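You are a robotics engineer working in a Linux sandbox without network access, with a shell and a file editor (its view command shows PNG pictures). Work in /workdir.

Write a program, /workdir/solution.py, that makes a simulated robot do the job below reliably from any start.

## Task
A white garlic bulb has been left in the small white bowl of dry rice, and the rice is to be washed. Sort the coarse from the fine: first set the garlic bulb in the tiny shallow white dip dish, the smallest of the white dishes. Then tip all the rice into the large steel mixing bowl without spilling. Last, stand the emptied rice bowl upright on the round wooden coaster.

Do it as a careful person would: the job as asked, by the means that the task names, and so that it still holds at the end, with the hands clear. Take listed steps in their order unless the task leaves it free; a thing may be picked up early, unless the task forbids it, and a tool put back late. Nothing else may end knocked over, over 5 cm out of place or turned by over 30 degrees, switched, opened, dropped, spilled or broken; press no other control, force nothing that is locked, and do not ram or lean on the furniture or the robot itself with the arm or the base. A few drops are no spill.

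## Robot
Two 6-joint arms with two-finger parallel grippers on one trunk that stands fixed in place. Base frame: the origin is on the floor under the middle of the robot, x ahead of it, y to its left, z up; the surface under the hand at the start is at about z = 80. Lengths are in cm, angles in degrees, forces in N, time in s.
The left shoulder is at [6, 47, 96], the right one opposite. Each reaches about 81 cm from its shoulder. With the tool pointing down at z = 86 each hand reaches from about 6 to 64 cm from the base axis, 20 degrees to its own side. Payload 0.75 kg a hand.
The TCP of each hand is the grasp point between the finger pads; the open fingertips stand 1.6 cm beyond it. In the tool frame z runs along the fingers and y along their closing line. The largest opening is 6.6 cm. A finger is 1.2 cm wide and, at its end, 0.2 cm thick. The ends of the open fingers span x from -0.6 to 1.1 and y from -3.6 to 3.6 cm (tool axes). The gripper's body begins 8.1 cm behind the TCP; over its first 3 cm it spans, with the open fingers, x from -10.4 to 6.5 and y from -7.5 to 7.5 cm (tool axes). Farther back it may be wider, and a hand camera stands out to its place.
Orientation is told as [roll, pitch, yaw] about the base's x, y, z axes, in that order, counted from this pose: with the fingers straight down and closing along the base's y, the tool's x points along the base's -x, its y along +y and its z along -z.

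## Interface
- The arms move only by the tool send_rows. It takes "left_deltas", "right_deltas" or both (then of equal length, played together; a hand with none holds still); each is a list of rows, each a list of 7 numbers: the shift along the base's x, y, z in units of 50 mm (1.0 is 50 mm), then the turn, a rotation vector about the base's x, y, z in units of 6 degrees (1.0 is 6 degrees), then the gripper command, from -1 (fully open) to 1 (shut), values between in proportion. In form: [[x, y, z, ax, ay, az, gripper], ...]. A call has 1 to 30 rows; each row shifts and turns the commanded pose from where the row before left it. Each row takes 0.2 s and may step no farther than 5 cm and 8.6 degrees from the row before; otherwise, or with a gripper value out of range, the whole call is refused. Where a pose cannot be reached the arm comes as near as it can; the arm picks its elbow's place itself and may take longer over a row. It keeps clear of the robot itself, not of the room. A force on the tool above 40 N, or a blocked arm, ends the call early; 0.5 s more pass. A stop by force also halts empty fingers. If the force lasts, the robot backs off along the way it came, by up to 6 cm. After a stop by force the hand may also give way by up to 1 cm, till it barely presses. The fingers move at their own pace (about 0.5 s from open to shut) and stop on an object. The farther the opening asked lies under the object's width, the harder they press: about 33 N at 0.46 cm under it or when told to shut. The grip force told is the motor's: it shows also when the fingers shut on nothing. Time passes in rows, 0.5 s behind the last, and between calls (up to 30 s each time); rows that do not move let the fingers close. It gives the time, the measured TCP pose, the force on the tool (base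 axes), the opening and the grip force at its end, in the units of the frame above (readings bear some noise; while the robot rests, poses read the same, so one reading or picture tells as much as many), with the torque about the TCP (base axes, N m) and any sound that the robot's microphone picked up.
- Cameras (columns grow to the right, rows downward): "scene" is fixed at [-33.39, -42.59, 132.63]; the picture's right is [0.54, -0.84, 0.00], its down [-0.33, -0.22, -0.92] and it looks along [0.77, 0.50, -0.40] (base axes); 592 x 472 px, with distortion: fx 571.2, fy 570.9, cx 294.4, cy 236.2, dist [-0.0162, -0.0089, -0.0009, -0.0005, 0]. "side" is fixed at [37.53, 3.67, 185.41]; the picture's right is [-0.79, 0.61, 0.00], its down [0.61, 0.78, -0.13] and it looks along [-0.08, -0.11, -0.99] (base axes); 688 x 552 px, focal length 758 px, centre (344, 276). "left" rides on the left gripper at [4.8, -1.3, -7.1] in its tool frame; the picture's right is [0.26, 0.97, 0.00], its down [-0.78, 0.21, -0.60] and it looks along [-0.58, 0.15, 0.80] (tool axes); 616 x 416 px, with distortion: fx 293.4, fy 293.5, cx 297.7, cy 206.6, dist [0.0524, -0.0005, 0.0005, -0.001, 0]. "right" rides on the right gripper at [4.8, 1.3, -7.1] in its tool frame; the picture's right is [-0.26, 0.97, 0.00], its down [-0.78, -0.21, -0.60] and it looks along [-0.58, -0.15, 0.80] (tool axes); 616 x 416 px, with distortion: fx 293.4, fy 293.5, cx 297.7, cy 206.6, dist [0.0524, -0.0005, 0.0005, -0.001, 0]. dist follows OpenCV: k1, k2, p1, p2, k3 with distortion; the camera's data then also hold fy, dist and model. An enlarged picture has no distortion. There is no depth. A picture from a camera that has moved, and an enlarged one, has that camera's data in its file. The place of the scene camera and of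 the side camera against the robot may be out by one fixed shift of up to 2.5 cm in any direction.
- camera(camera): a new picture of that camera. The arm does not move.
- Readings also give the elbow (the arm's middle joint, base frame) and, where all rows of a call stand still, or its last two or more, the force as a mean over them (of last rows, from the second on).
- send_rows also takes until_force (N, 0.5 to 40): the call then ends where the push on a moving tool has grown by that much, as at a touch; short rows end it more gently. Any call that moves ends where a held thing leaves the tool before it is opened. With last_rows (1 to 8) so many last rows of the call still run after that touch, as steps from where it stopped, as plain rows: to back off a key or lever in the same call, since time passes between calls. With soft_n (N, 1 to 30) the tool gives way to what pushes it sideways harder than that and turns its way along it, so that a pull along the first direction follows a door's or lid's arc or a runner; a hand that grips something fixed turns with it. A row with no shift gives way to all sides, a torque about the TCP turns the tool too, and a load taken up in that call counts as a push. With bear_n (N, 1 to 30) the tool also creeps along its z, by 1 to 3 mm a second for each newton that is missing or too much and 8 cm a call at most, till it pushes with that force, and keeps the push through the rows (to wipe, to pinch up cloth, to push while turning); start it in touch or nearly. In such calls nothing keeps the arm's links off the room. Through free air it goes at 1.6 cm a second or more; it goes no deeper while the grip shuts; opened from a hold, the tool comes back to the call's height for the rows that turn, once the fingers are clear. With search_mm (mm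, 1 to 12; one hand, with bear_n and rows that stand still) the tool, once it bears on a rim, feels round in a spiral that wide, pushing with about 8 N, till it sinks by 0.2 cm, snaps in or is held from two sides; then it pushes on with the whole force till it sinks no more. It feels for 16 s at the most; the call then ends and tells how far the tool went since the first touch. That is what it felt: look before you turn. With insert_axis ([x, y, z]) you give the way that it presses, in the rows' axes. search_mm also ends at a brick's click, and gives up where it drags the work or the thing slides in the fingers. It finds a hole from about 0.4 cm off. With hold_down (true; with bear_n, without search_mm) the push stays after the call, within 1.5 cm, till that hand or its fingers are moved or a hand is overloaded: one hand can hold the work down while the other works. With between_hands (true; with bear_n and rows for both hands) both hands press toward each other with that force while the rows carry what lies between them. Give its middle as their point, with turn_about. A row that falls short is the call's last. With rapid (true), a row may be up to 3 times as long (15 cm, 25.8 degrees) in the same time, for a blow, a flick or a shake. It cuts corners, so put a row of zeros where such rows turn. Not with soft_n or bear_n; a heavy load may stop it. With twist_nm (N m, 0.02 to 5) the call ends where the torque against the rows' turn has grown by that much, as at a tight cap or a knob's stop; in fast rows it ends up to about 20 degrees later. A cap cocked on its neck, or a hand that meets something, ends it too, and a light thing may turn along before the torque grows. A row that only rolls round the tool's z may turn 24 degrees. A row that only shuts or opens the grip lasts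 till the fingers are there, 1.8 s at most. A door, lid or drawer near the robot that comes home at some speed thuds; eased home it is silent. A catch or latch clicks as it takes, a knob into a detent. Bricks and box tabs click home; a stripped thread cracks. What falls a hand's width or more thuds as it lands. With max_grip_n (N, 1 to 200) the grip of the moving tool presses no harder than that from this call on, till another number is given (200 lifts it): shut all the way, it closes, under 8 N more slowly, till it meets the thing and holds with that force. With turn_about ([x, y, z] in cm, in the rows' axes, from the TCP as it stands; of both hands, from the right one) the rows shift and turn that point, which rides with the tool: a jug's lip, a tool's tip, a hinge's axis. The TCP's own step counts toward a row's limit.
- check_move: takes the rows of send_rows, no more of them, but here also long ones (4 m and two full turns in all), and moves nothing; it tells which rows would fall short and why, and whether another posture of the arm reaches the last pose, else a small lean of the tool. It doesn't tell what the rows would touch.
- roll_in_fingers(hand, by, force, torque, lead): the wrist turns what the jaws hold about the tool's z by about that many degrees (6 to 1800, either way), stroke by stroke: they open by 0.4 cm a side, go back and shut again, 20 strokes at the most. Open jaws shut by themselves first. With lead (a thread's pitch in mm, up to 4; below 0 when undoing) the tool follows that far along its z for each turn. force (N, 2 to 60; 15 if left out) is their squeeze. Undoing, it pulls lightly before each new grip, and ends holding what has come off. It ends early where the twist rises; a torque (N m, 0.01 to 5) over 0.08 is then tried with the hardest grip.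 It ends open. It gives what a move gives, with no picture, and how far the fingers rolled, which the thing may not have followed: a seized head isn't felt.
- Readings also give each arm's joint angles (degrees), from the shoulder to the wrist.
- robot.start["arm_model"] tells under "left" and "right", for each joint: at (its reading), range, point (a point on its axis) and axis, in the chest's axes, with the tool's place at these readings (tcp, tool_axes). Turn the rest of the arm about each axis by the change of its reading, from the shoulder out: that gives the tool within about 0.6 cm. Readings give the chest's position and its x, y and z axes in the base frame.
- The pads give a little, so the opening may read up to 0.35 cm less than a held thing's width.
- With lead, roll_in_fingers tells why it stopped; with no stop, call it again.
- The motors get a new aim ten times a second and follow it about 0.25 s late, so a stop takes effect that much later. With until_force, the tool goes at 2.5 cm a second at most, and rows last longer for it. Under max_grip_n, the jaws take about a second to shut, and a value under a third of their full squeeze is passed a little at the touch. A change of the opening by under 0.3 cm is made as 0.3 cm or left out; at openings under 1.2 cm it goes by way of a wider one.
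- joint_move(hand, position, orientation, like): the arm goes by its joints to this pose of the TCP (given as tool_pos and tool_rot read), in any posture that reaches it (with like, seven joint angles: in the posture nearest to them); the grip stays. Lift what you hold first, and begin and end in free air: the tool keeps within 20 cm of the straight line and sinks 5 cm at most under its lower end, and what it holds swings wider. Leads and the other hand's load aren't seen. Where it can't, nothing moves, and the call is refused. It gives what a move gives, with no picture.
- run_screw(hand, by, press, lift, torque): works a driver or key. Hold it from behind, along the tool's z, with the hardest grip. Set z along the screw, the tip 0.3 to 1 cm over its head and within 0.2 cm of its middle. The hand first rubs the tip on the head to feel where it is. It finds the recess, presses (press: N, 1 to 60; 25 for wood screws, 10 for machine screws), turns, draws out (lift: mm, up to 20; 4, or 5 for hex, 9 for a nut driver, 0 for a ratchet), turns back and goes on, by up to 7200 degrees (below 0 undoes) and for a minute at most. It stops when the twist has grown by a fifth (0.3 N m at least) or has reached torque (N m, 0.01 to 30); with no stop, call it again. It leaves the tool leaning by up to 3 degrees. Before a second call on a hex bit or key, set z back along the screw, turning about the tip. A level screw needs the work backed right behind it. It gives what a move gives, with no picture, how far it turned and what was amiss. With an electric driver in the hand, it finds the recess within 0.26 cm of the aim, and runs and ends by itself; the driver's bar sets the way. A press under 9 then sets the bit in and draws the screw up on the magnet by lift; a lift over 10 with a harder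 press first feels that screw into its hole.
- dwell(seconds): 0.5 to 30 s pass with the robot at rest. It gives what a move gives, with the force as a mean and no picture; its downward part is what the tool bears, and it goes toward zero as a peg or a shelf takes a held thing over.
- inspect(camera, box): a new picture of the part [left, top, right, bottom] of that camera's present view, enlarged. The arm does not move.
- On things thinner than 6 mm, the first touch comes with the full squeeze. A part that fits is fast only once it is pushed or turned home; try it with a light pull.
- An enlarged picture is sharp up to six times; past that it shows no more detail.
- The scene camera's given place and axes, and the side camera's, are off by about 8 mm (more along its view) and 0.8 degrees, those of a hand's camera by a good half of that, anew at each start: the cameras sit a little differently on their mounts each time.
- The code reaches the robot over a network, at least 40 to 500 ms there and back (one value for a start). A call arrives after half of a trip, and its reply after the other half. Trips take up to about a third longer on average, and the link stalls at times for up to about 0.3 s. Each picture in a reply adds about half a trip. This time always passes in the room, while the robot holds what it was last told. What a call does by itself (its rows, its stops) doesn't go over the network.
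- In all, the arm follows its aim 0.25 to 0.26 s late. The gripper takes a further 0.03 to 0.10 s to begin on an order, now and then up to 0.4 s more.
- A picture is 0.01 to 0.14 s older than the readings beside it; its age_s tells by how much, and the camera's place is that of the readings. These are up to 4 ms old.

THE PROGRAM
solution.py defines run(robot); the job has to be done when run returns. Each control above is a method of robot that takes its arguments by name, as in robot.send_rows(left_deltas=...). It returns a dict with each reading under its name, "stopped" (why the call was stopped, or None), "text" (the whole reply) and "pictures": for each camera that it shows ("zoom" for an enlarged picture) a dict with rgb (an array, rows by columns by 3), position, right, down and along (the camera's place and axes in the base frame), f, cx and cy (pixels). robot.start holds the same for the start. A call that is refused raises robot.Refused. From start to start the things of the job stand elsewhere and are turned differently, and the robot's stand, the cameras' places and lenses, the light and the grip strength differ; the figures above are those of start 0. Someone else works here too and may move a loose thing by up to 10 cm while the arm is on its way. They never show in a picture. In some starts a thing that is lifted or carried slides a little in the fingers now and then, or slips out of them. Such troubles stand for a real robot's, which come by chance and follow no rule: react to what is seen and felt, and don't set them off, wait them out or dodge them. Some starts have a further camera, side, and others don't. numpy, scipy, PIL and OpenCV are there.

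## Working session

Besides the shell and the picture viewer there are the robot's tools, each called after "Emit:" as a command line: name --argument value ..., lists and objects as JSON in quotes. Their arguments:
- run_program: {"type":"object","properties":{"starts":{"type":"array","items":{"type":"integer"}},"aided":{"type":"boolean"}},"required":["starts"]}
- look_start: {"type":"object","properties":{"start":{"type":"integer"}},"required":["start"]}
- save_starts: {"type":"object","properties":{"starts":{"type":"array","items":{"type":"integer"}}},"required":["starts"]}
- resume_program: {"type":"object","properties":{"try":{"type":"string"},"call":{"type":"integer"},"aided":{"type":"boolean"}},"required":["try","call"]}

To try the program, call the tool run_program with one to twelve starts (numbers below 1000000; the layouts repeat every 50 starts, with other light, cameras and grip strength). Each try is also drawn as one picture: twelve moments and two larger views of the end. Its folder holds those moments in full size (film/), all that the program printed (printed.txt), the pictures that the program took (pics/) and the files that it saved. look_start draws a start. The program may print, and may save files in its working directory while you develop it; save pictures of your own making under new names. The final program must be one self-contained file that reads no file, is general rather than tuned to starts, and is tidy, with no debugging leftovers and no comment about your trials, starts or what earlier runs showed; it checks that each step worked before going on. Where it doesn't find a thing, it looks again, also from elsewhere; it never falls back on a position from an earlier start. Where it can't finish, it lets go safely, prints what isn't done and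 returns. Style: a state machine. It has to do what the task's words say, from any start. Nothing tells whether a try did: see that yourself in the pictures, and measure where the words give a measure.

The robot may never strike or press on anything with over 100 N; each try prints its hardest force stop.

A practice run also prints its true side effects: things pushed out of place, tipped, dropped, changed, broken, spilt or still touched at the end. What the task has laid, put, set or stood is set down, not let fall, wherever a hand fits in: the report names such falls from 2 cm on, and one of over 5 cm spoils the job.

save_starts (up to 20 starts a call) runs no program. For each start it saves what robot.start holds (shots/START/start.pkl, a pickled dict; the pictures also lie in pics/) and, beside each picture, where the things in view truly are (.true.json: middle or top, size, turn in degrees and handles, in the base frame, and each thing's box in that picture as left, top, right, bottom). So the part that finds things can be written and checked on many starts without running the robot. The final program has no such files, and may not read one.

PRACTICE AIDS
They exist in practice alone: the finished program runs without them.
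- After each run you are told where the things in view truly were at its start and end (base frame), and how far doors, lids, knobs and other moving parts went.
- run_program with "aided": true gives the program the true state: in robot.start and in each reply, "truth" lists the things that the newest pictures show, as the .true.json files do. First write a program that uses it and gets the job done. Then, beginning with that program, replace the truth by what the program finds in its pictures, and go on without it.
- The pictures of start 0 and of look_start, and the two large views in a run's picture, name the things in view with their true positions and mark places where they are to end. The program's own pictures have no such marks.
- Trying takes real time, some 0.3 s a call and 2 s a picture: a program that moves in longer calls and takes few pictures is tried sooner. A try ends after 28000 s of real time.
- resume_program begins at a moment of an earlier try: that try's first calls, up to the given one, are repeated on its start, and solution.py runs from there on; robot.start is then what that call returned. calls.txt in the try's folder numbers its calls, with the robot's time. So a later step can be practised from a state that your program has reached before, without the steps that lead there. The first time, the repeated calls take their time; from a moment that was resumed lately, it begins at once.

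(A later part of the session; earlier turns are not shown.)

View /tmp/m.png

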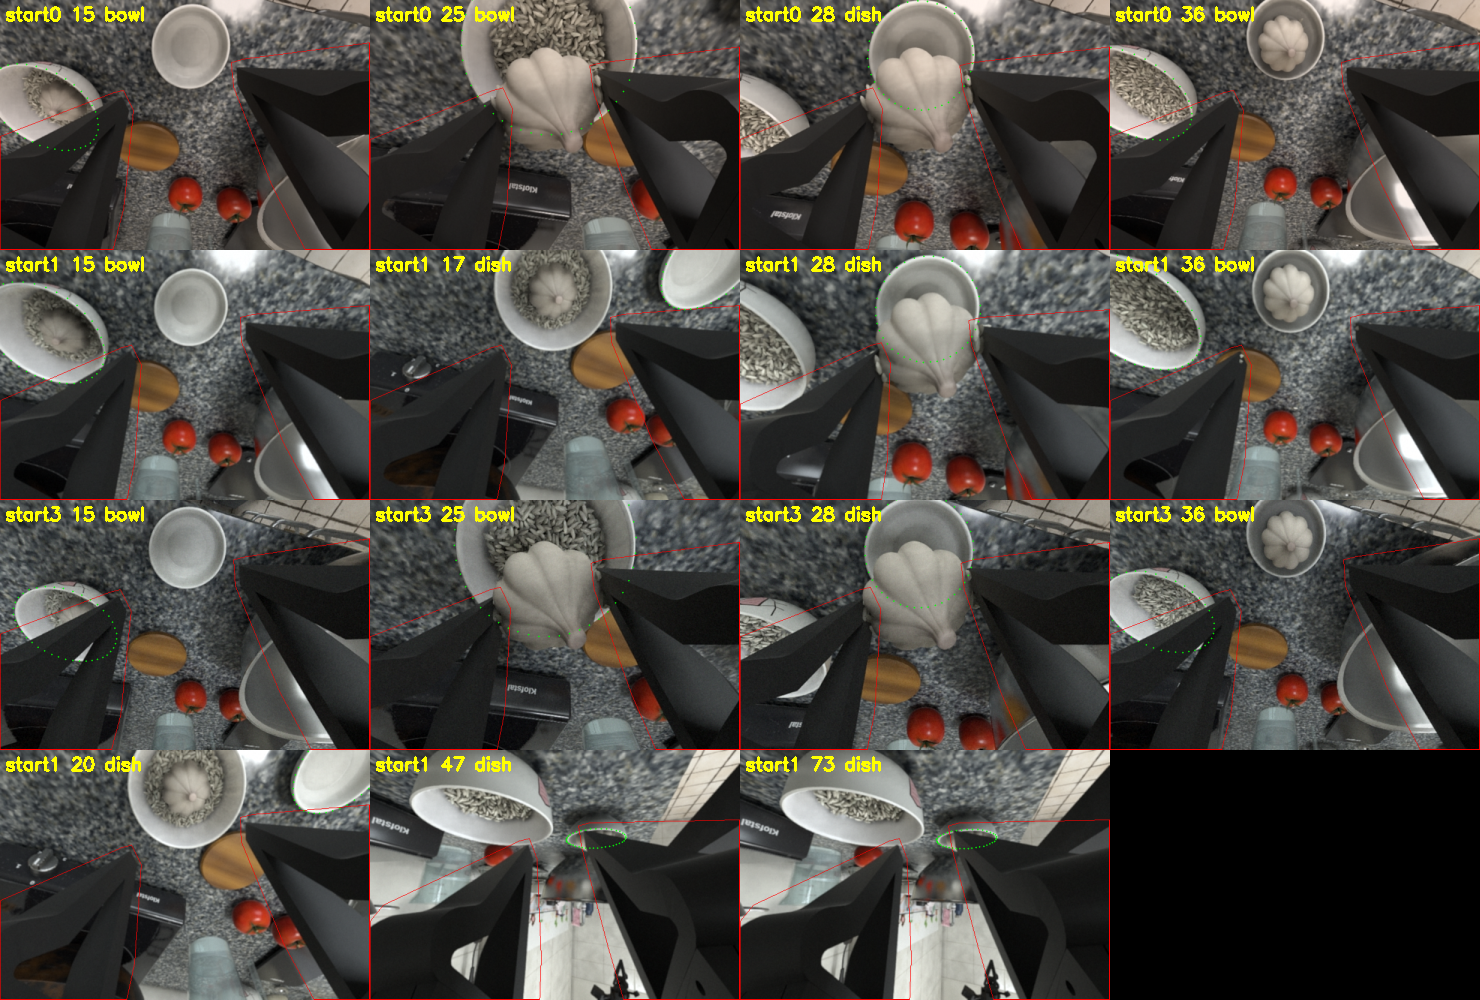

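```bash
cd /workdir && wc -l src/*.py dev/*.py && cat src/p0_head.py src/p1_geom.py src/p2_view.py
```

```text
   29 src/p0_head.py
  135 src/p1_geom.py
  246 src/p2_view.py
  131 src/p3_find.py
  153 src/p4_hand.py
  111 src/p5_plan.py
  347 src/p6_job.py
   13 dev/an1.py
   91 dev/ba.py
   74 dev/base.py
   10 dev/f1.py
   81 dev/f2.py
   11 dev/lay.py
   24 dev/load.py
   67 dev/logwrap.py
   15 dev/mont.py
   53 dev/plan0.py
   27 dev/prof.py
   17 dev/t_find.py
   27 dev/t_fit.py
   10 dev/t_g.py
   19 dev/t_g2.py
   20 dev/t_plan.py
    8 dev/t_v.py
   12 dev/tab.py
   26 dev/vis.py
   51 dev/x1.py
   20 dev/x2.py
   10 dev/x3.py
   43 dev/x4.py
   67 dev/x5.py
   19 dev/xs.py
 1967 total
"""Garlic into the dip dish, rice into the steel bowl, rice bowl onto the coaster.

The arms' readings are a few degrees off, so every picture of a hand camera is
located on the speckled counter top, and the camera's mount is measured on the
fingertips. All poses are in that counter frame: cm, degrees, the top at z = 80.
"""
from collections import namedtuple

import cv2
import numpy as np
from scipy.ndimage import gaussian_filter1d, map_coordinates
from scipy.optimize import least_squares
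from scipy.spatial.transform import Rotation

TOP = 80.0
UP = np.array([0.0, 0.0, 1.0])
TOOL_DOWN = np.diag([-1.0, 1.0, -1.0])
FULL_OPENING = 6.6
HOVER = 97.0        # the TCP's height on the way from one thing to the next
CARRY = 95.5        # the least height of the rice bowl and of its hand over the steel bowl
IMPOSSIBLE = 100.0  # the cost of a path that leaves the arm's range or hits a thing

Kind = namedtuple("Kind", "name radius height")
BOWL = Kind("rice bowl", 5.8, 5.7)
DISH = Kind("dip dish", 4.25, 3.0)
STEEL = Kind("steel bowl", 12.9, 12.5)
COASTER = Kind("coaster", 5.3, 1.4)
GARLIC = Kind("garlic bulb", 2.8, 5.8)


# ------------------------------------------------------------------ geometry

def turn(rotvec):
    """Rotation matrix (or matrices) of a rotation vector in degrees."""
    matrices = Rotation.from_rotvec(np.reshape(rotvec, (-1, 3)), degrees=True).as_matrix()
    return matrices.reshape(np.shape(rotvec) + (3,))


def rotvec_of(matrix):
    rotvecs = Rotation.from_matrix(np.reshape(matrix, (-1, 3, 3))).as_rotvec(degrees=True)
    return rotvecs.reshape(np.shape(matrix)[:-1])


def about(axis, angle):
    return turn(np.multiply.outer(angle, np.eye(3)["xyz".index(axis)]))


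def heading(angle):
    """Level unit vector(s) at this angle from the x axis."""
    a = np.radians(angle)
    return np.stack([np.cos(a), np.sin(a), np.zeros_like(a)], -1)


def bearing(vector):
    return np.degrees(np.arctan2(vector[..., 1], vector[..., 0]))


def wrap(angle):
    return (angle + 180.0) % 360.0 - 180.0


def at_height(point, z):
    return np.array([point[0], point[1], z])


def apart(a, b):
    return float(np.hypot(a[0] - b[0], a[1] - b[1]))


def nearest_rotation(matrix):
    u, _, vt = np.linalg.svd(matrix)
    return u @ vt


class Pose(namedtuple("Pose", "p R")):
    """A place and its axes (the columns of R), or a stack of such."""

    def __matmul__(self, other):
        return Pose(self.p + (self.R @ other.p[..., None])[..., 0], self.R @ other.R)

    def inverse(self):
        return Pose(-self.R.T @ self.p, self.R.T)

    def carry(self, points):
        return self.p[..., None, :] + np.asarray(points) @ np.swapaxes(self.R, -1, -2)

    def shifted(self, shift):
        return Pose(self.p + shift, self.R)

    def toward(self, other, share):
        return Pose(self.p + share * (other.p - self.p),
                    turn(share * rotvec_of(other.R @ np.swapaxes(self.R, -1, -2))) @ self.R)

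    def backed(self, z):
        """The pose drawn back along its own z axis to this height."""
        along = self.R[..., 2]
        return self.shifted(along * ((z - self.p[..., 2]) / along[..., 2])[..., None])

    def pick(self, index):
        return Pose(self.p[index], self.R[index])

    def distance(self, other):
        """How far away the other pose is, in cm and in degrees."""
        return np.linalg.norm(other.p - self.p), np.linalg.norm(rotvec_of(other.R @ self.R.T))


def path_through(*poses):
    """Poses on the straight ways between stacks of poses, along a new last axis."""
    ends = [Pose(pose.p[..., None, :], pose.R[..., None, :, :]) for pose in poses]
    legs = [a.toward(b, np.linspace(0, 1, 6)[:, None]) for a, b in zip(ends, ends[1:])]
    return Pose(np.concatenate([leg.p for leg in legs], -2), np.concatenate([leg.R for leg in legs], -3))


def leaning(yaw, lean):
    """The tool's axes when it points down and, by the lean, forward in the direction of the yaw."""
    return about("z", yaw) @ about("y", -lean) @ TOOL_DOWN


class Arm:
    """Waist, shoulder, elbow and a three-joint wrist; all angles are 0 with the arm straight up."""

    def __init__(self, model, chest):
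        shoulder, elbow, wrist = (np.array(model["point"][i]) for i in (1, 3, 5))
        tcp = np.array(model["tcp"])
        self.shoulder = shoulder + chest
        self.upper = np.linalg.norm(elbow - shoulder)
        self.fore = np.linalg.norm(wrist - elbow)
        self.hand = np.linalg.norm(tcp - wrist)
        self.start = Pose(tcp + chest, nearest_rotation(np.array(model["tool_axes"]).T))
        used = [0, 1, 3, 4, 5, 6]
        self.limits = np.array(model["range"])[used]
        zero = self.angles(self.start) - np.array(model["at"])[used]
        self.limits[[1, 2, 4]] += zero[[1, 2, 4], None]

    def wrist(self, pose):
        return pose.p - self.hand * pose.R[..., 2]

    def angles(self, pose):
        """Joint angles of one pose, or of a stack of poses."""
        reach = self.wrist(pose) - self.shoulder
        out, up = np.hypot(reach[..., 0], reach[..., 1]), reach[..., 2]
        cosine = (out ** 2 + up ** 2 - self.upper ** 2 - self.fore ** 2) / (2 * self.upper * self.fore)
        bend = np.arccos(np.clip(cosine, -1, 1))
        lean = np.arctan2(out, up) - np.arctan2(self.fore * np.sin(bend), self.upper + self.fore * np.cos(bend))
        waist, lean, bend = bearing(reach), np.degrees(lean), np.degrees(bend)
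        w = np.swapaxes(about("z", waist) @ about("y", lean + bend), -1, -2) @ pose.R
        wrist = np.degrees([np.arctan2(w[..., 1, 2], w[..., 0, 2]),
                            np.arccos(np.clip(w[..., 2, 2], -1, 1)),
                            np.arctan2(w[..., 2, 1], -w[..., 2, 0])])
        return np.stack([waist, lean, bend, *wrist], -1)

    def pose(self, q):
        upper = about("z", q[0]) @ about("y", q[1])
        fore = upper @ about("y", q[2])
        tool = fore @ about("z", q[3]) @ about("y", q[4]) @ about("z", q[5])
        return Pose(self.shoulder + self.upper * upper[:, 2] + self.fore * fore[:, 2] + self.hand * tool[:, 2], tool)

    def slack(self, pose):
        """What is left of the arm's reach at a pose, in cm; five degrees of a joint's range count as 1 cm."""
        q = self.angles(pose)
        joints = np.minimum(q - self.limits[:, 0], self.limits[:, 1] - q).min(-1) / 5
        stretch = self.upper + self.fore - np.linalg.norm(self.wrist(pose) - self.shoulder, axis=-1)
        return np.minimum(joints, stretch)


# ------------------------------------------------------------------ pictures

def sample(image, uv):
    return map_coordinates(image, [uv[..., 1], uv[..., 0]], order=1, mode="nearest")


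def blur(image, sigma):
    return cv2.GaussianBlur(image, (0, 0), sigma)


def told_pose(picture):
    axes = np.array([picture["right"], picture["down"], picture["along"]]).T
    return Pose(np.array(picture["position"], float), nearest_rotation(axes))


class Lens:
    def __init__(self, picture):
        f = picture["f"]
        self.matrix = np.array([[f, 0, picture["cx"]], [0, picture.get("fy", f), picture["cy"]], [0, 0, 1.0]])
        self.dist = np.array(picture.get("dist", np.zeros(5)), float)

    def pixels(self, points):
        """Pixels of points that are given in the camera's axes."""
        depth = np.maximum(points[..., 2], 1e-3)
        x, y = np.clip(points[..., 0] / depth, -3, 3), np.clip(points[..., 1] / depth, -3, 3)
        k1, k2, p1, p2, _ = self.dist
        r2 = x * x + y * y
        radial = 1 + k1 * r2 + k2 * np.minimum(r2, 2) ** 2
        x, y = (x * radial + 2 * p1 * x * y + p2 * (r2 + 2 * x * x),
                y * radial + 2 * p2 * x * y + p1 * (r2 + 2 * y * y))
        return np.stack([x, y], -1) * np.diag(self.matrix)[:2] + self.matrix[:2, 2]


class Grid:
    """A level raster over a part of the counter."""

    def __init__(self, low, high, step):
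        self.low, self.step = np.floor(np.array(low[:2]) / step) * step, step
        columns, rows = np.ceil((np.array(high[:2]) - self.low) / step).astype(int)
        self.shape = (rows, columns)

    @classmethod
    def around(cls, centre, half, step):
        return cls(np.array(centre[:2]) - half, np.array(centre[:2]) + half, step)

    def points(self, z):
        rows, columns = np.indices(self.shape)
        return np.stack([self.low[0] + columns * self.step, self.low[1] + rows * self.step,
                         np.full(self.shape, z)], -1)

    def place(self, cell):
        return self.low + np.asarray(cell, float) * self.step

    def best(self, score):
        row, column = np.unravel_index(np.argmax(score), self.shape)
        return self.place((column, row)), float(score[row, column])


class View:
    """A hand camera's picture, with the camera's pose and the pixels that nothing on the hand hides."""

    def __init__(self, picture, pose):
        self.rgb = picture["rgb"].astype(np.float32)
        self.grey = cv2.cvtColor(self.rgb, cv2.COLOR_RGB2GRAY)
        self.light = np.log(self.grey + 10)
        self.lens = Lens(picture)
        self.pose = pose
        self.clear = np.ones(self.grey.shape, np.uint8)

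    def pixels(self, points):
        return self.lens.pixels((np.asarray(points) - self.pose.p) @ self.pose.R)

    def hide(self, points):
        """Leave out the convex body with these corners."""
        ahead = (points - self.pose.p) @ self.pose.R[:, 2] > 0.5
        if ahead.sum() >= 3:
            cv2.fillConvexPoly(self.clear, cv2.convexHull(self.pixels(points[ahead]).astype(np.int32)), 0)

    def shows(self, points):
        uv = self.pixels(points)
        return map_coordinates(self.clear, [uv[..., 1], uv[..., 0]], order=0) > 0

    def plan(self, image, grid, z):
        """The image as seen straight down onto the level z, and where it is valid."""
        points = grid.points(z)
        uv = self.pixels(points).astype(np.float32)
        ray = points - self.pose.p
        steep = -ray[..., 2] > 0.3 * np.linalg.norm(ray, axis=-1)
        valid = cv2.remap(self.clear, uv, None, cv2.INTER_NEAREST) & steep
        return cv2.remap(image, uv, None, cv2.INTER_LINEAR, borderMode=cv2.BORDER_REPLICATE), valid


def finger_outline():
    """Points on the three edges that outline each open finger, the edges' directions, and the finger's side."""
    near, far = np.array([0.93, 3.29, 1.6]), np.array([-0.07, 3.27, 1.6])
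    edges = [(near + 2.5 * np.array([0.21, 0.40, -1]), near, 32), (near, far, 8),
             (far, far + 3 * np.array([-0.326, 0.079, -1]), 32)]
    rows = [(np.array([1, side, 1]) * (a + t * (b - a)), np.array([1, side, 1]) * (b - a), side)
            for side in (1, -1) for a, b, count in edges for t in np.linspace(0.11, 0.89, count)]
    return [np.array(column) for column in zip(*rows)]


def finger_corners(opening, side):
    """Corners of a convex body round one finger, in the tool frame."""
    sections = [(1.8, -0.3, 1.15, 0.4), (-1.5, -1.3, 1.85, 1.6), (-3.5, -2.0, 2.4, 3.6), (-6.3, -2.0, 2.0, 3.6)]
    return np.array([(x, side * (opening / 2 + y), z) for z, x0, x1, thick in sections
                     for x in (x0, x1) for y in (-0.2, thick)])


def measure_mount(views, nominal):
    """The camera's pose in the tool frame, from the outline of the dark, open fingers; None if it isn't seen."""
    lens = views[0].lens
    image = np.max([view.grey for view in views], axis=0)
    points, along, side = finger_outline()

    def mount(x):
        return Pose(nominal.p + x[:3], turn(x[3:]) @ nominal.R)

    def outline(x):
        camera = mount(x)
        uv = lens.pixels((points - camera.p) @ camera.R)
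        tangent = lens.pixels((points + 0.02 * along - camera.p) @ camera.R) - uv
        tangent /= np.linalg.norm(tangent, axis=1, keepdims=True)
        return uv, np.stack([-tangent[:, 1], tangent[:, 0]], 1) * side[:, None]

    across = np.arange(-1.3, 1.31, 0.08)
    shifts = np.stack(np.meshgrid(across, across, np.arange(-1.5, 1.51, 0.15)), -1).reshape(-1, 3) @ nominal.R.T
    uv = lens.pixels((points - nominal.p - shifts[:, None]) @ nominal.R)
    outward = outline(np.zeros(6))[1]
    light = np.log(blur(image, 1.0) + 10)
    contrast = np.clip(sample(light, uv + 2.5 * outward) - sample(light, uv - 2.5 * outward), -0.5, 0.7).mean(1)
    if contrast.max() < 0.35:
        return None
    x = np.r_[shifts[contrast.argmax()], 0, 0, 0]
    for span in (5, 3, 2):
        uv, outward = outline(x)
        offsets = np.arange(-span - 2, span + 2.01, 0.25)
        profile = sample(image, uv[:, None] + outward[:, None] * offsets[:, None])
        profile = profile.reshape(-1, 4, len(offsets)).mean(1)
        slope = gaussian_filter1d(profile, 3, axis=1, order=1) / np.sqrt(profile + 10)
        edge = uv + outward * np.repeat(offsets[slope[:, 8:-8].argmax(1) + 8], 4)[:, None]

        def misfit(x):
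            off = ((outline(x)[0] - edge) * outward).sum(1).reshape(-1, 4).mean(1)
            return np.r_[off / 0.4, x[:3] / 2, x[3:] / 0.8]

        x = least_squares(misfit, x, loss="cauchy").x
    return mount(x)


class Counter:
    """A map of the counter top's speckles, on which pictures are located."""

    Spots = namedtuple("Spots", "places rays looks")
    MIN_MATCHES = 15

    def __init__(self):
        self.sift = cv2.SIFT_create(1500, contrastThreshold=0.02)
        self.sheets = []

    @staticmethod
    def onto_top(pose, rays):
        way = rays @ pose.R.T
        return pose.p[:2] + way[:, :2] * ((TOP - pose.p[2]) / way[:, 2:])

    def spots(self, view):
        grid = Grid.around(view.pose.p + 12 * view.pose.R[:, 2], 30, 0.1)
        plan, valid = view.plan(view.grey, grid, TOP)
        keys, looks = self.sift.detectAndCompute(plan.astype(np.uint8), cv2.erode(valid, np.ones((9, 9))))
        places = grid.place(np.array([key.pt for key in keys]).reshape(-1, 2))
        rays = (np.c_[places, np.full(len(places), TOP)] - view.pose.p) @ view.pose.R
        return self.Spots(places, rays, looks)

    def match(self, a, b, within):
        """Indices of the spots that two sheets share and that lie in one plane."""
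        if min(len(a.places), len(b.places)) < self.MIN_MATCHES:
            return None
        pairs = np.array([(m.queryIdx, m.trainIdx) for m, second in cv2.BFMatcher().knnMatch(a.looks, b.looks, k=2)
                          if m.distance < 0.78 * second.distance], int).reshape(-1, 2)
        pairs = pairs[np.linalg.norm(a.places[pairs[:, 0]] - b.places[pairs[:, 1]], axis=1) < within]
        if len(pairs) < self.MIN_MATCHES:
            return None
        _, flat = cv2.findHomography(a.places[pairs[:, 0]], b.places[pairs[:, 1]], cv2.RANSAC, 0.12)
        if flat is None or flat.sum() < self.MIN_MATCHES:
            return None
        pairs = pairs[flat.ravel() > 0]
        return pairs[:: 1 + len(pairs) // 80].T

    def build(self, groups):
        """Locate the first views on each other; each group is of one hand and has much the same error."""
        views = [view for group in groups for view in group]
        owner = [i for i, group in enumerate(groups) for _ in group]
        sheets = [self.spots(view) for view in views]
        links = [(i, j, sheets[i].rays[pairs[0]], sheets[j].rays[pairs[1]])
                 for i in range(len(views)) for j in range(i)
                 if (pairs := self.match(sheets[i], sheets[j], 9.0)) is not None]

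        def poses(x):
            own = x.reshape(-1, 6)[:len(views)]
            return [Pose(view.pose.p + d, R @ view.pose.R) for view, d, R in zip(views, own[:, :3], turn(own[:, 3:]))]

        def misfit(x, spread):
            now = poses(x)
            own, common = np.split(x.reshape(-1, 6), [len(views)])
            gaps = [(self.onto_top(now[i], a) - self.onto_top(now[j], b)) * 30 / (now[i].p[2] - TOP)
                    for i, j, a, b in links]
            gaps = np.concatenate(gaps + [np.zeros((0, 2))]).ravel() / spread
            return np.r_[gaps / (1 + gaps ** 2) ** 0.25, ((own - common[owner]) / np.repeat([0.15, 0.6], 3)).ravel(),
                         (common / np.repeat([0.8, 4.0], 3)).ravel()]

        x = np.zeros(6 * (len(views) + len(groups)))
        for spread in (0.4, 0.06):
            x = least_squares(misfit, x, args=(spread,), max_nfev=15).x
        for view, pose, sheet in zip(views, poses(x), sheets):
            view.pose = pose
            self.sheets.append(sheet._replace(places=self.onto_top(pose, sheet.rays)))
        return len(links)

    def locate(self, view, remember):
        """Put the view's pose right; False if too little of the known counter shows."""
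        sheet = self.spots(view)
        found = [(sheet.rays[pairs[0]], known.places[pairs[1]]) for known in self.sheets
                 if (pairs := self.match(sheet, known, 5.0)) is not None]
        if not found:
            return False
        rays, places = (np.concatenate(column) for column in zip(*found))

        def pose(x):
            return Pose(view.pose.p + x[:3], turn(x[3:]) @ view.pose.R)

        def misfit(x, spread):
            gaps = (self.onto_top(pose(x), rays) - places).ravel() / spread
            return np.r_[gaps, x[:3] / 0.7, x[3:] / 1.5]

        x = np.zeros(6)
        for spread in (0.5, 0.08):
            x = least_squares(misfit, x, args=(spread,), loss="soft_l1").x
        agreeing = np.linalg.norm(self.onto_top(pose(x), rays) - places, axis=1) < 0.15
        if agreeing.sum() < max(25, 0.5 * len(rays)) or np.linalg.norm(x[:3]) > 3 or np.linalg.norm(x[3:]) > 8:
            return False
        view.pose = pose(x)
        if remember and len(self.sheets) < 16:
            self.sheets.append(sheet._replace(places=self.onto_top(view.pose, sheet.rays)))
        return True
```

```bash
cd /workdir && cat src/p3_find.py src/p4_hand.py
```

```text
# ------------------------------------------------------------------ finding things

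def ramp(value, low, high):
    return np.clip((value - low) / (high - low), 0, 1)


def warmth(view):
    red, _, blue = cv2.split(blur(view.rgb, 1.0) + 4)
    return (red - blue) / (red + blue)


def speckle(light, size):
    return blur(np.abs(light - blur(light, size)), size)


def surface(view, kind):
    """For each pixel, how much it looks like what the thing is made of (0 to 1)."""
    red, green, _ = cv2.split(blur(view.rgb, 1.0) + 4)
    if kind is COASTER:
        return ramp(warmth(view), 0.15, 0.3) * ramp(green / red, 0.4, 0.5) * ramp(green / red, 0.95, 0.85)
    pale = ramp(np.abs(warmth(view)), 0.25, 0.15)
    if kind is STEEL:
        return pale * ramp(speckle(blur(view.light, 0.8), 2.5), 0.05, 0.025) * ramp(green, 25, 45)
    granite = np.median(view.grey[view.clear > 0])
    return pale * ramp(blur(view.grey, 1.0) / min(granite, 100), 1.15, 1.5)


def ring_mean(image, radius, twofold=False):
    """For each cell, the mean of the image on the ring round it; twofold weighs it by twice the direction."""
    size = int(radius) + 2
    y, x = np.mgrid[-size:size + 1, -size:size + 1]
    ring = np.clip(1.5 - np.abs(np.hypot(x, y) - radius), 0, 1)
    ring /= ring.sum()
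    if not twofold:
        return cv2.filter2D(image.astype(np.float32), -1, ring, borderType=cv2.BORDER_CONSTANT)
    twice = 2 * np.arctan2(y, x)
    return sum(cv2.filter2D(part.astype(np.float32), -1, ring * weight, borderType=cv2.BORDER_CONSTANT)
               for part, weight in ((image.real, np.cos(twice)), (image.imag, np.sin(twice))))


def rim_scores(views, kind, grid, base=TOP):
    """For each cell, how well the views show the thing's rim round it (about 1 at best)."""
    total, seen = np.zeros(grid.shape), np.zeros(grid.shape)
    z, radius, gap = base + kind.height, kind.radius / grid.step, (1.6 if kind is STEEL else 0.6) / grid.step
    for view in views:
        stuff = surface(view, kind)
        shade, valid = view.plan(stuff if kind is COASTER else view.light, grid, z)
        stuff = view.plan(stuff, grid, z)[0]
        dy, dx = np.gradient(blur(shade, 0.8))
        edge = (dx + 1j * dy) ** 2 / (dx * dx + dy * dy + 0.02 ** 2)
        outside = np.maximum(ring_mean(valid, radius + 2 * gap), 0.2)
        inside = np.maximum(ring_mean(valid, radius - gap), 0.2)
        share = ring_mean(valid, radius)
        contrast = (ring_mean(stuff * valid, radius - gap) / inside
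                    - 0.6 * ring_mean(stuff * valid, radius + 2 * gap) / outside)
        total += share * (0.6 * ring_mean(edge * valid, radius - 0.5, True) + 0.5 * share * contrast)
        seen += share * share
    return total / (seen + 0.08)


def garlic_scores(view, grid):
    """For each cell, how well the view shows a smooth, cream ball there that stands out all round (0 to 1)."""
    z = TOP + 3.0
    light, valid = view.plan(view.light, grid, z)
    warm = warmth(view)
    warm = view.plan(warm - np.median(warm[view.clear > 0]), grid, z)[0]
    rough = ramp(speckle(blur(light, 0.07 / grid.step), 0.2 / grid.step), 0.022, 0.05)
    skin = valid * (1 - rough) * ramp(warm, 0.015, 0.04) * ramp(warm, 0.2, 0.13)

    def mean(image, *radii):
        return np.mean([ring_mean(image, radius / grid.step) for radius in radii], axis=0)

    seen = np.maximum(mean(valid, 2.7, 3.0), 0.7)
    brighter = mean(light, 1.0, 1.8) - mean(light * valid, 2.7, 3.0) / seen
    return mean(skin, 1.0, 1.5, 2.0) * mean(rough * valid, 2.7, 3.0) / seen * ramp(brighter, -0.1, 0.1)


def rice_area(view, foot):
    """How many square cm of grains lie in the upright rice bowl; None if its floor isn't in view."""
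    grid = Grid.around(foot, 5.0, 0.05)
    light, valid = view.plan(view.light, grid, foot[2] + 1.0)
    floor = np.linalg.norm(grid.points(0.0)[..., :2] - foot[:2], axis=-1) < 3.2
    if valid[floor].mean() < 0.9:
        return None
    grains = speckle(blur(light, 1.0), 3.0) > 0.035
    return float((grains & floor & (valid > 0)).sum() * grid.step ** 2)


def fit_rim(view, kind, guess):
    """The middle of a white vessel's foot, from the edge of its rim near the guess; None if that edge isn't there."""
    outward, eye = heading(np.arange(0.0, 360.0, 3.0)), view.pose.p
    centre = guess + UP * (kind.height - 0.05)
    for span in (0.7, 0.3):
        offsets = np.arange(-span - 0.1, span + 0.101, 0.02)
        rim = centre + outward * kind.radius
        lines = rim[:, None] + outward[:, None] * offsets[:, None]
        wall_hidden = ((eye - rim) * outward).sum(1) < 0.15 * (eye[2] - centre[2])
        visible = view.shows(lines).all(1) & wall_hidden
        drop = -gaussian_filter1d(sample(view.light, view.pixels(lines)), 2.5, axis=1, order=1)[:, 5:-5]
        edge = (rim + outward * offsets[5:-5][drop.argmax(1), None])[visible & (drop.max(1) > 0.012), :2]
        if len(edge) < 20:
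            return None
        fit = least_squares(lambda x: np.r_[np.linalg.norm(edge - x[:2], axis=1) - kind.radius - x[2], 3 * x[2]] / 0.04,
                            [*centre[:2], 0.0], loss="soft_l1")
        centre = at_height(fit.x, centre[2])
    agreeing = (np.abs(fit.fun[:-1]) < 2.5).sum()
    return at_height(centre, guess[2]) if agreeing >= max(20, 0.65 * visible.sum()) and abs(fit.x[2]) < 0.17 else None


def sight(views, kind, grid, others):
    """The foot of the thing where the views show it on the grid, away from the other things; None if nowhere."""
    free = np.ones(grid.shape, bool)
    for other, place in others.items():
        free &= np.linalg.norm(grid.points(0.0)[..., :2] - place[:2], axis=-1) > other.radius
    if kind is GARLIC:
        place, score = grid.best(garlic_scores(views[-1], grid) * free)
        return at_height(place, TOP) if score > 0.55 else None
    if kind in (STEEL, COASTER):
        place, score = grid.best(rim_scores(views, kind, grid) * free)
        return at_height(place, TOP) if score > (0.42 if kind is STEEL else 0.62) else None
    for base in (TOP, TOP + COASTER.height) if kind is BOWL else (TOP,):
        scores = rim_scores(views, kind, grid, base) * free
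        for _ in range(3):
            place, score = grid.best(scores)
            guess = at_height(place, base)
            feet = [foot for view in views if (foot := fit_rim(view, kind, guess)) is not None]
            if score > 0.35 and len(feet) >= (2 if len(views) > 3 else 1):
                return np.median(feet, axis=0)
            scores *= np.linalg.norm(grid.points(0.0)[..., :2] - place, axis=-1) > 2.0
    return None

# ------------------------------------------------------------------ a hand

class Trouble(Exception):
    """A step could not be done as planned."""


class Hopeless(Exception):
    """The job cannot be finished."""


# What a hand holds: its corners in the tool frame, the range of the opening on it, and the pose it was taken at.
Load = namedtuple("Load", "kind body thinnest thickest origin")


class Hand:
    """Moves one arm in the counter frame, making up for the error of its readings and for its joints' friction."""

    FRICTION = np.array([0.15, 1.1, 0.55, 0.2, 0.4, 0.15])

    def __init__(self, robot, side, counter):
        self.robot, self.side, self.counter = robot, side, counter
        self.sign = 1 if side == "left" else -1
        self.reply = robot.start
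        self.arm = Arm(robot.start["arm_model"][side], np.array(robot.start["chest position"]))
        self.told_mount = self.mount = self.arm.start.inverse() @ told_pose(robot.start["pictures"][side])
        self.shift, self.tilt = np.zeros(3), np.eye(3)
        self.command = self.reading
        self.sag, self.sense = np.zeros(6), np.zeros(6)
        self.grip = -1.0
        self.load = None
        self.home = Pose(np.array([30.0, 47.0 * self.sign, 116.0]), TOOL_DOWN)

    @property
    def reading(self):
        rotation = Rotation.from_euler("xyz", self.reply[self.side + "_tool_rot"], degrees=True)
        return Pose(np.array(self.reply[self.side + "_tool_pos"], float), rotation.as_matrix() @ TOOL_DOWN)

    @property
    def pose(self):
        reading = self.reading
        return Pose(reading.p + self.shift, self.tilt @ reading.R)

    @property
    def opening(self):
        return self.reply[self.side + "_width"]

    def as_read(self, pose):
        return Pose(pose.p - self.shift, self.tilt.T @ pose.R)

    def slack(self, pose):
        return self.arm.slack(self.as_read(pose))

    def view_of(self, picture):
        """The picture with the camera's presumed pose, and what the tool read when it was taken."""
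        reading = told_pose(picture) @ self.told_mount.inverse()
        tool = Pose(reading.p + self.shift, self.tilt @ reading.R)
        view = View(picture, tool @ self.mount)
        for side in (1, -1):
            view.hide(tool.carry(finger_corners(self.opening, side)))
        return view, reading

    def adopt(self, view, reading):
        tool = view.pose @ self.mount.inverse()
        self.shift, self.tilt = tool.p - reading.p, tool.R @ reading.R.T

    def picture(self):
        return self.robot.camera(camera=self.side)["pictures"][self.side]

    def look(self, remember=False):
        """Take a picture and learn from it where the hand truly is."""
        view, reading = self.view_of(self.picture())
        if self.load is not None:
            view.hide(self.pose.carry(self.load.body))
        view.located = self.counter.locate(view, remember)
        if view.located:
            self.adopt(view, reading)
        return view

    def send(self, commands, **options):
        """Play commanded poses, one a row."""
        rows = []
        for command in commands:
            shift, spin = command.p - self.command.p, rotvec_of(command.R @ self.command.R.T)
            parts = int(max(np.linalg.norm(shift) / 4.8, np.linalg.norm(spin) / 8.4)) + 1
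            rows += [[float(v) for v in (*shift / parts / 5, *spin / parts / 6, self.grip)]] * parts
            self.command = command
        for first in range(0, len(rows), 30):
            self.reply = self.robot.send_rows(**{self.side + "_deltas": rows[first:first + 30]}, **options)
            if self.reply["stopped"] or "out of reach" in self.reply["text"]:
                self.command, self.sag, self.sense = self.reading, np.zeros(6), np.zeros(6)
                raise Trouble(f"the {self.side} arm fell short: {self.reply['stopped'] or 'out of reach'}")

    def move(self, *goals, pace=3.0, spin=6.0, free=True):
        """Go through the goals at so many cm and degrees a row. In free air, learn from what is left over."""
        steps, last = [], self.pose
        for goal in goals:
            far, turned = last.distance(goal)
            count = max(1, int(np.ceil(max(far / pace, turned / spin))))
            steps += [last.toward(goal, (i + 1) / count) for i in range(count)]
            last = goal
        before, commands = self.arm.angles(self.reading), []
        for step in steps:
            q = self.arm.angles(self.as_read(step))
            change = wrap(q - before)
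            moving = np.abs(change) > 0.08
            self.sense = np.where(moving, np.sign(change), self.sense)
            before = np.where(moving, q, before)
            commands.append(self.arm.pose(q + self.sag + self.FRICTION * self.sense))
        self.send(commands)
        if free:
            left_over = wrap(q - self.arm.angles(self.reading))
            self.sag = np.clip(self.sag + np.clip(left_over, -1.5, 1.5), -4, 4)

    def swing(self, goal):
        """Go to the goal by the joints, which keeps them in range; both ends are high above the things."""
        low, high = self.arm.limits.T + [[3], [-3]]
        start, end = self.arm.angles(self.reading), np.clip(self.arm.angles(self.as_read(goal)), low, high)
        count = int(np.abs(end - start).max() / 5) + 1
        steps = [self.arm.pose(q) for q in np.linspace(start, end, count + 1)[1:]]
        self.move(*[Pose(step.p + self.shift, self.tilt @ step.R) for step in steps], pace=4.0, spin=7.5)

    def withdraw(self):
        """Draw back along the fingers to the height at which the hand travels."""
        pose = self.pose
        if pose.p[2] < HOVER - 1 and pose.R[2, 2] < -0.5:
            self.move(pose.backed(min(pose.p[2] + 3, HOVER)), pace=0.8)
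            self.move(pose.backed(HOVER), pace=2.0)

    def park(self):
        if self.pose.distance(self.home)[0] > 4:
            self.withdraw()
            self.swing(self.home)

    def set_down(self, goal, above, below):
        """Lower the load past the goal until it bears on something; False if it doesn't."""
        self.move(goal.shifted(UP * (above + 1.0)), pace=1.0)
        self.move(goal.shifted(UP * above), pace=0.5)
        for height in np.arange(above - 0.4, -below - 0.01, -0.4):
            aim = goal.shifted(UP * height)
            self.move(aim, pace=0.4, free=False)
            if self.pose.p[2] - aim.p[2] > 0.55:
                self.move(self.pose, free=False)
                return True
        return False

    def set_opening(self, opening, force=200):
        self.grip = 1 - 2 * min(opening, FULL_OPENING) / FULL_OPENING
        self.send([self.command] * (5 if force < 200 else 3), max_grip_n=force)

    def holds(self):
        """Whether the fingers stand as they do with the load between them."""
        return self.load is not None and self.load.thinnest < self.opening < self.load.thickest
```

```bash
cd /workdir && cat src/p5_plan.py
```

```text
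# ------------------------------------------------------------------ choosing poses

def ring(radius, z, count=12):
    return radius * heading(np.arange(count) * 360.0 / count) + z * UP


HAND_BODY = np.array(
    [(x, side * y, z) for x, y in ((-10.4, 3), (-7, 3), (-3.5, 7.5), (3.5, 7.5), (6.5, 3))
     for side in (1, -1) for z in (-8.1, -11.5)]
    + [(x, y, -4.0) for x in (-2.0, 2.4) for y in (-4.5, 4.5)] + [(6.5, 0, -6.0)]
    + [*ring(4.5, -16.0, 6), *ring(4.5, -21.0, 6)])
PAD = np.array([0.43, 0.0, 1.0])
GARLIC_BODY = PAD + np.concatenate([ring(1.2, -3.4), ring(2.4, -1.5), ring(2.9, 0.0), ring(1.9, 1.6)])
BOWL_BODY = np.concatenate([ring(6.0, 5.8), ring(5.5, 3.3), ring(4.5, 1.5), ring(2.8, 0.0)])
YAWS = np.arange(-180.0, 180.0, 10.0)
TILTS = np.arange(45.0, 126.0, 10.0)


def strain(hand, path, body, things):
    """The cost of how near paths of the tool come to the arm's limits, a straight wrist and the things."""
    q = hand.arm.angles(hand.as_read(path))
    spares = [hand.slack(path), (q[..., 4] - 8) / 5, (60 - np.abs(np.diff(q, axis=-2)).max(-1)) / 5]
    points = path.carry(body) if things else None
    for kind, place in things.items():
        beside = np.linalg.norm(points[..., :2] - place[:2], axis=-1) - kind.radius
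        spares.append(np.maximum(beside, points[..., 2] - place[2] - kind.height).min(-1))
    least = np.array([spare.min(-1) for spare in spares])
    return (np.maximum(2.5 - least, 0) ** 2 + IMPOSSIBLE * (least < 0)).sum(0)


def viewpoints(hand, target, aside):
    """Poses from which the hand's camera faces the target: from above it, or from aside, clear of the other hand."""
    shoulder = hand.arm.shoulder
    if aside:
        places = [np.array([x, np.clip(target[1] + hand.sign * y, -58, 58), z])
                  for x, y, z in ((30, 28, 114), (38, 28, 112), (25, 32, 118))]
    else:
        way, far = bearing(target - shoulder), apart(target, shoulder)
        places = [at_height(shoulder + heading(way) * min(far - short, reach) + heading(way + 90) * across, z)
                  for short, reach, across, z in ((2.5, 53, 0, 101), (6, 47, 0, 110), (10, 46, 8, 108),
                                                  (10, 46, -8, 108))]
    for place in places:
        slant = np.degrees(np.arctan2(apart(place, target), place[2] - target[2]))
        yield Pose(place, leaning(bearing(target - place), max(slant - 8, 0)))


def plan_pinch(hand, point, things, yaw_wish=None):
    """The cheapest pose with the pads round the point and a level closing line, and its cost."""
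    yaw, lean = (grid.ravel() for grid in np.meshgrid(YAWS, np.arange(0.0, 51.0, 5.0)))
    axes = leaning(yaw, lean)
    poses = Pose(point - axes @ PAD, axes)
    cost = strain(hand, path_through(poses, poses.backed(HOVER)), HAND_BODY, things)
    cost += 0.08 * lean + 0.01 * np.abs(wrap(yaw - bearing(point - hand.arm.shoulder)))
    if yaw_wish is not None:
        cost += 4 * np.sin(np.radians(yaw - yaw_wish)) ** 2
    return cost.min(), poses.pick(cost.argmin())


def rim_grip(lean):
    """The tool's pose in the rice bowl's frame: one finger inside the wall, one outside, leaning along the rim."""
    axes = about("y", 14.0) @ about("x", lean) @ about("z", 90 * np.sign(lean)) @ TOOL_DOWN
    middle = np.array([5.5, 0.019 * lean, BOWL.height - 1.05])
    return Pose(middle - axes @ [PAD[0], 0, 1.6 - 1.05 / np.cos(np.radians(lean))], axes)


def laden_body(grip):
    return np.concatenate([HAND_BODY, grip.inverse().carry(BOWL_BODY)])


def raised(hand, stand, foot):
    """The tool's pose when the bowl is lifted from this foot to its carrying height, a little toward the shoulder."""
    return stand.shifted(UP * (CARRY - foot[2]) + 4 * heading(bearing(hand.arm.shoulder - foot)))


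def plan_stand(hand, grip, foot, link, things):
    """The cheapest tool pose with the bowl standing at the foot, on a way to or from the link pose, and its cost."""
    poses = Pose(foot, about("z", YAWS)) @ grip
    cost = strain(hand, path_through(poses, raised(hand, poses, foot), link), laden_body(grip), things)
    cost += strain(hand, path_through(poses, poses.backed(HOVER)), HAND_BODY, things)
    away_from_robot = np.maximum(hand.arm.wrist(poses)[:, 0] - foot[0] + 4, 0)
    cost += 0.5 * away_from_robot + 0.002 * np.linalg.norm(rotvec_of(poses.R @ link.R.T), axis=-1)
    return cost.min(), poses.pick(cost.argmin())


def plan_pours(hand, grip, steel):
    """The cheapest ways to tip the bowl over the steel bowl, each as its cost and a tool pose for every tilt."""
    lip, way, short = (grid.reshape(-1, 1) for grid in np.meshgrid(np.arange(120.0, 241.0, 10.0), YAWS, [0, 2, 4, 6]))
    axes = about("z", way) @ about("y", TILTS) @ about("z", -lip)
    spot = steel - 1.5 * heading(way) + short[..., None] * heading(bearing(hand.arm.shoulder - steel))
    bowls = Pose(spot, axes) @ Pose(-BOWL.radius * heading(lip) - BOWL.height * UP, np.eye(3))
    tools = bowls @ grip
    lift = CARRY - tools.p[..., 2] - (tools.R[..., 2, :] @ laden_body(grip).T).min(-1)
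    tools = tools.shifted(UP * lift[..., None])
    fall = steel[2] + lift[:, -2] - CARRY
    cost = strain(hand, tools, None, {}) + 0.15 * (np.linalg.norm(spot - steel, axis=-1)[:, 0] - 1.5) ** 2
    cost += 0.04 * fall ** 2 + 0.01 * np.abs(lip[:, 0] - 180)
    return [(cost[i], tools.pick(i)) for i in np.argsort(cost)[:8]]


def plan_grip(hands, bowl, steel, coaster, things):
    """The hand, the grip and the tool's pose on the bowl with which the rest of the job is easiest, and its cost."""
    plans = []
    for hand in hands:
        for lean in (25, 35, 45, -25, -35, -45):
            grip = rim_grip(lean)
            for cost, pour in plan_pours(hand, grip, steel)[:3]:
                taking, pose = plan_stand(hand, grip, bowl, pour.pick(0), things)
                leaving, _ = plan_stand(hand, grip, coaster, pour.pick(0), things)
                plans.append((cost + taking + leaving + 0.04 * abs(lean), hand, grip, pose))
    return min(plans, key=lambda plan: plan[0])
```

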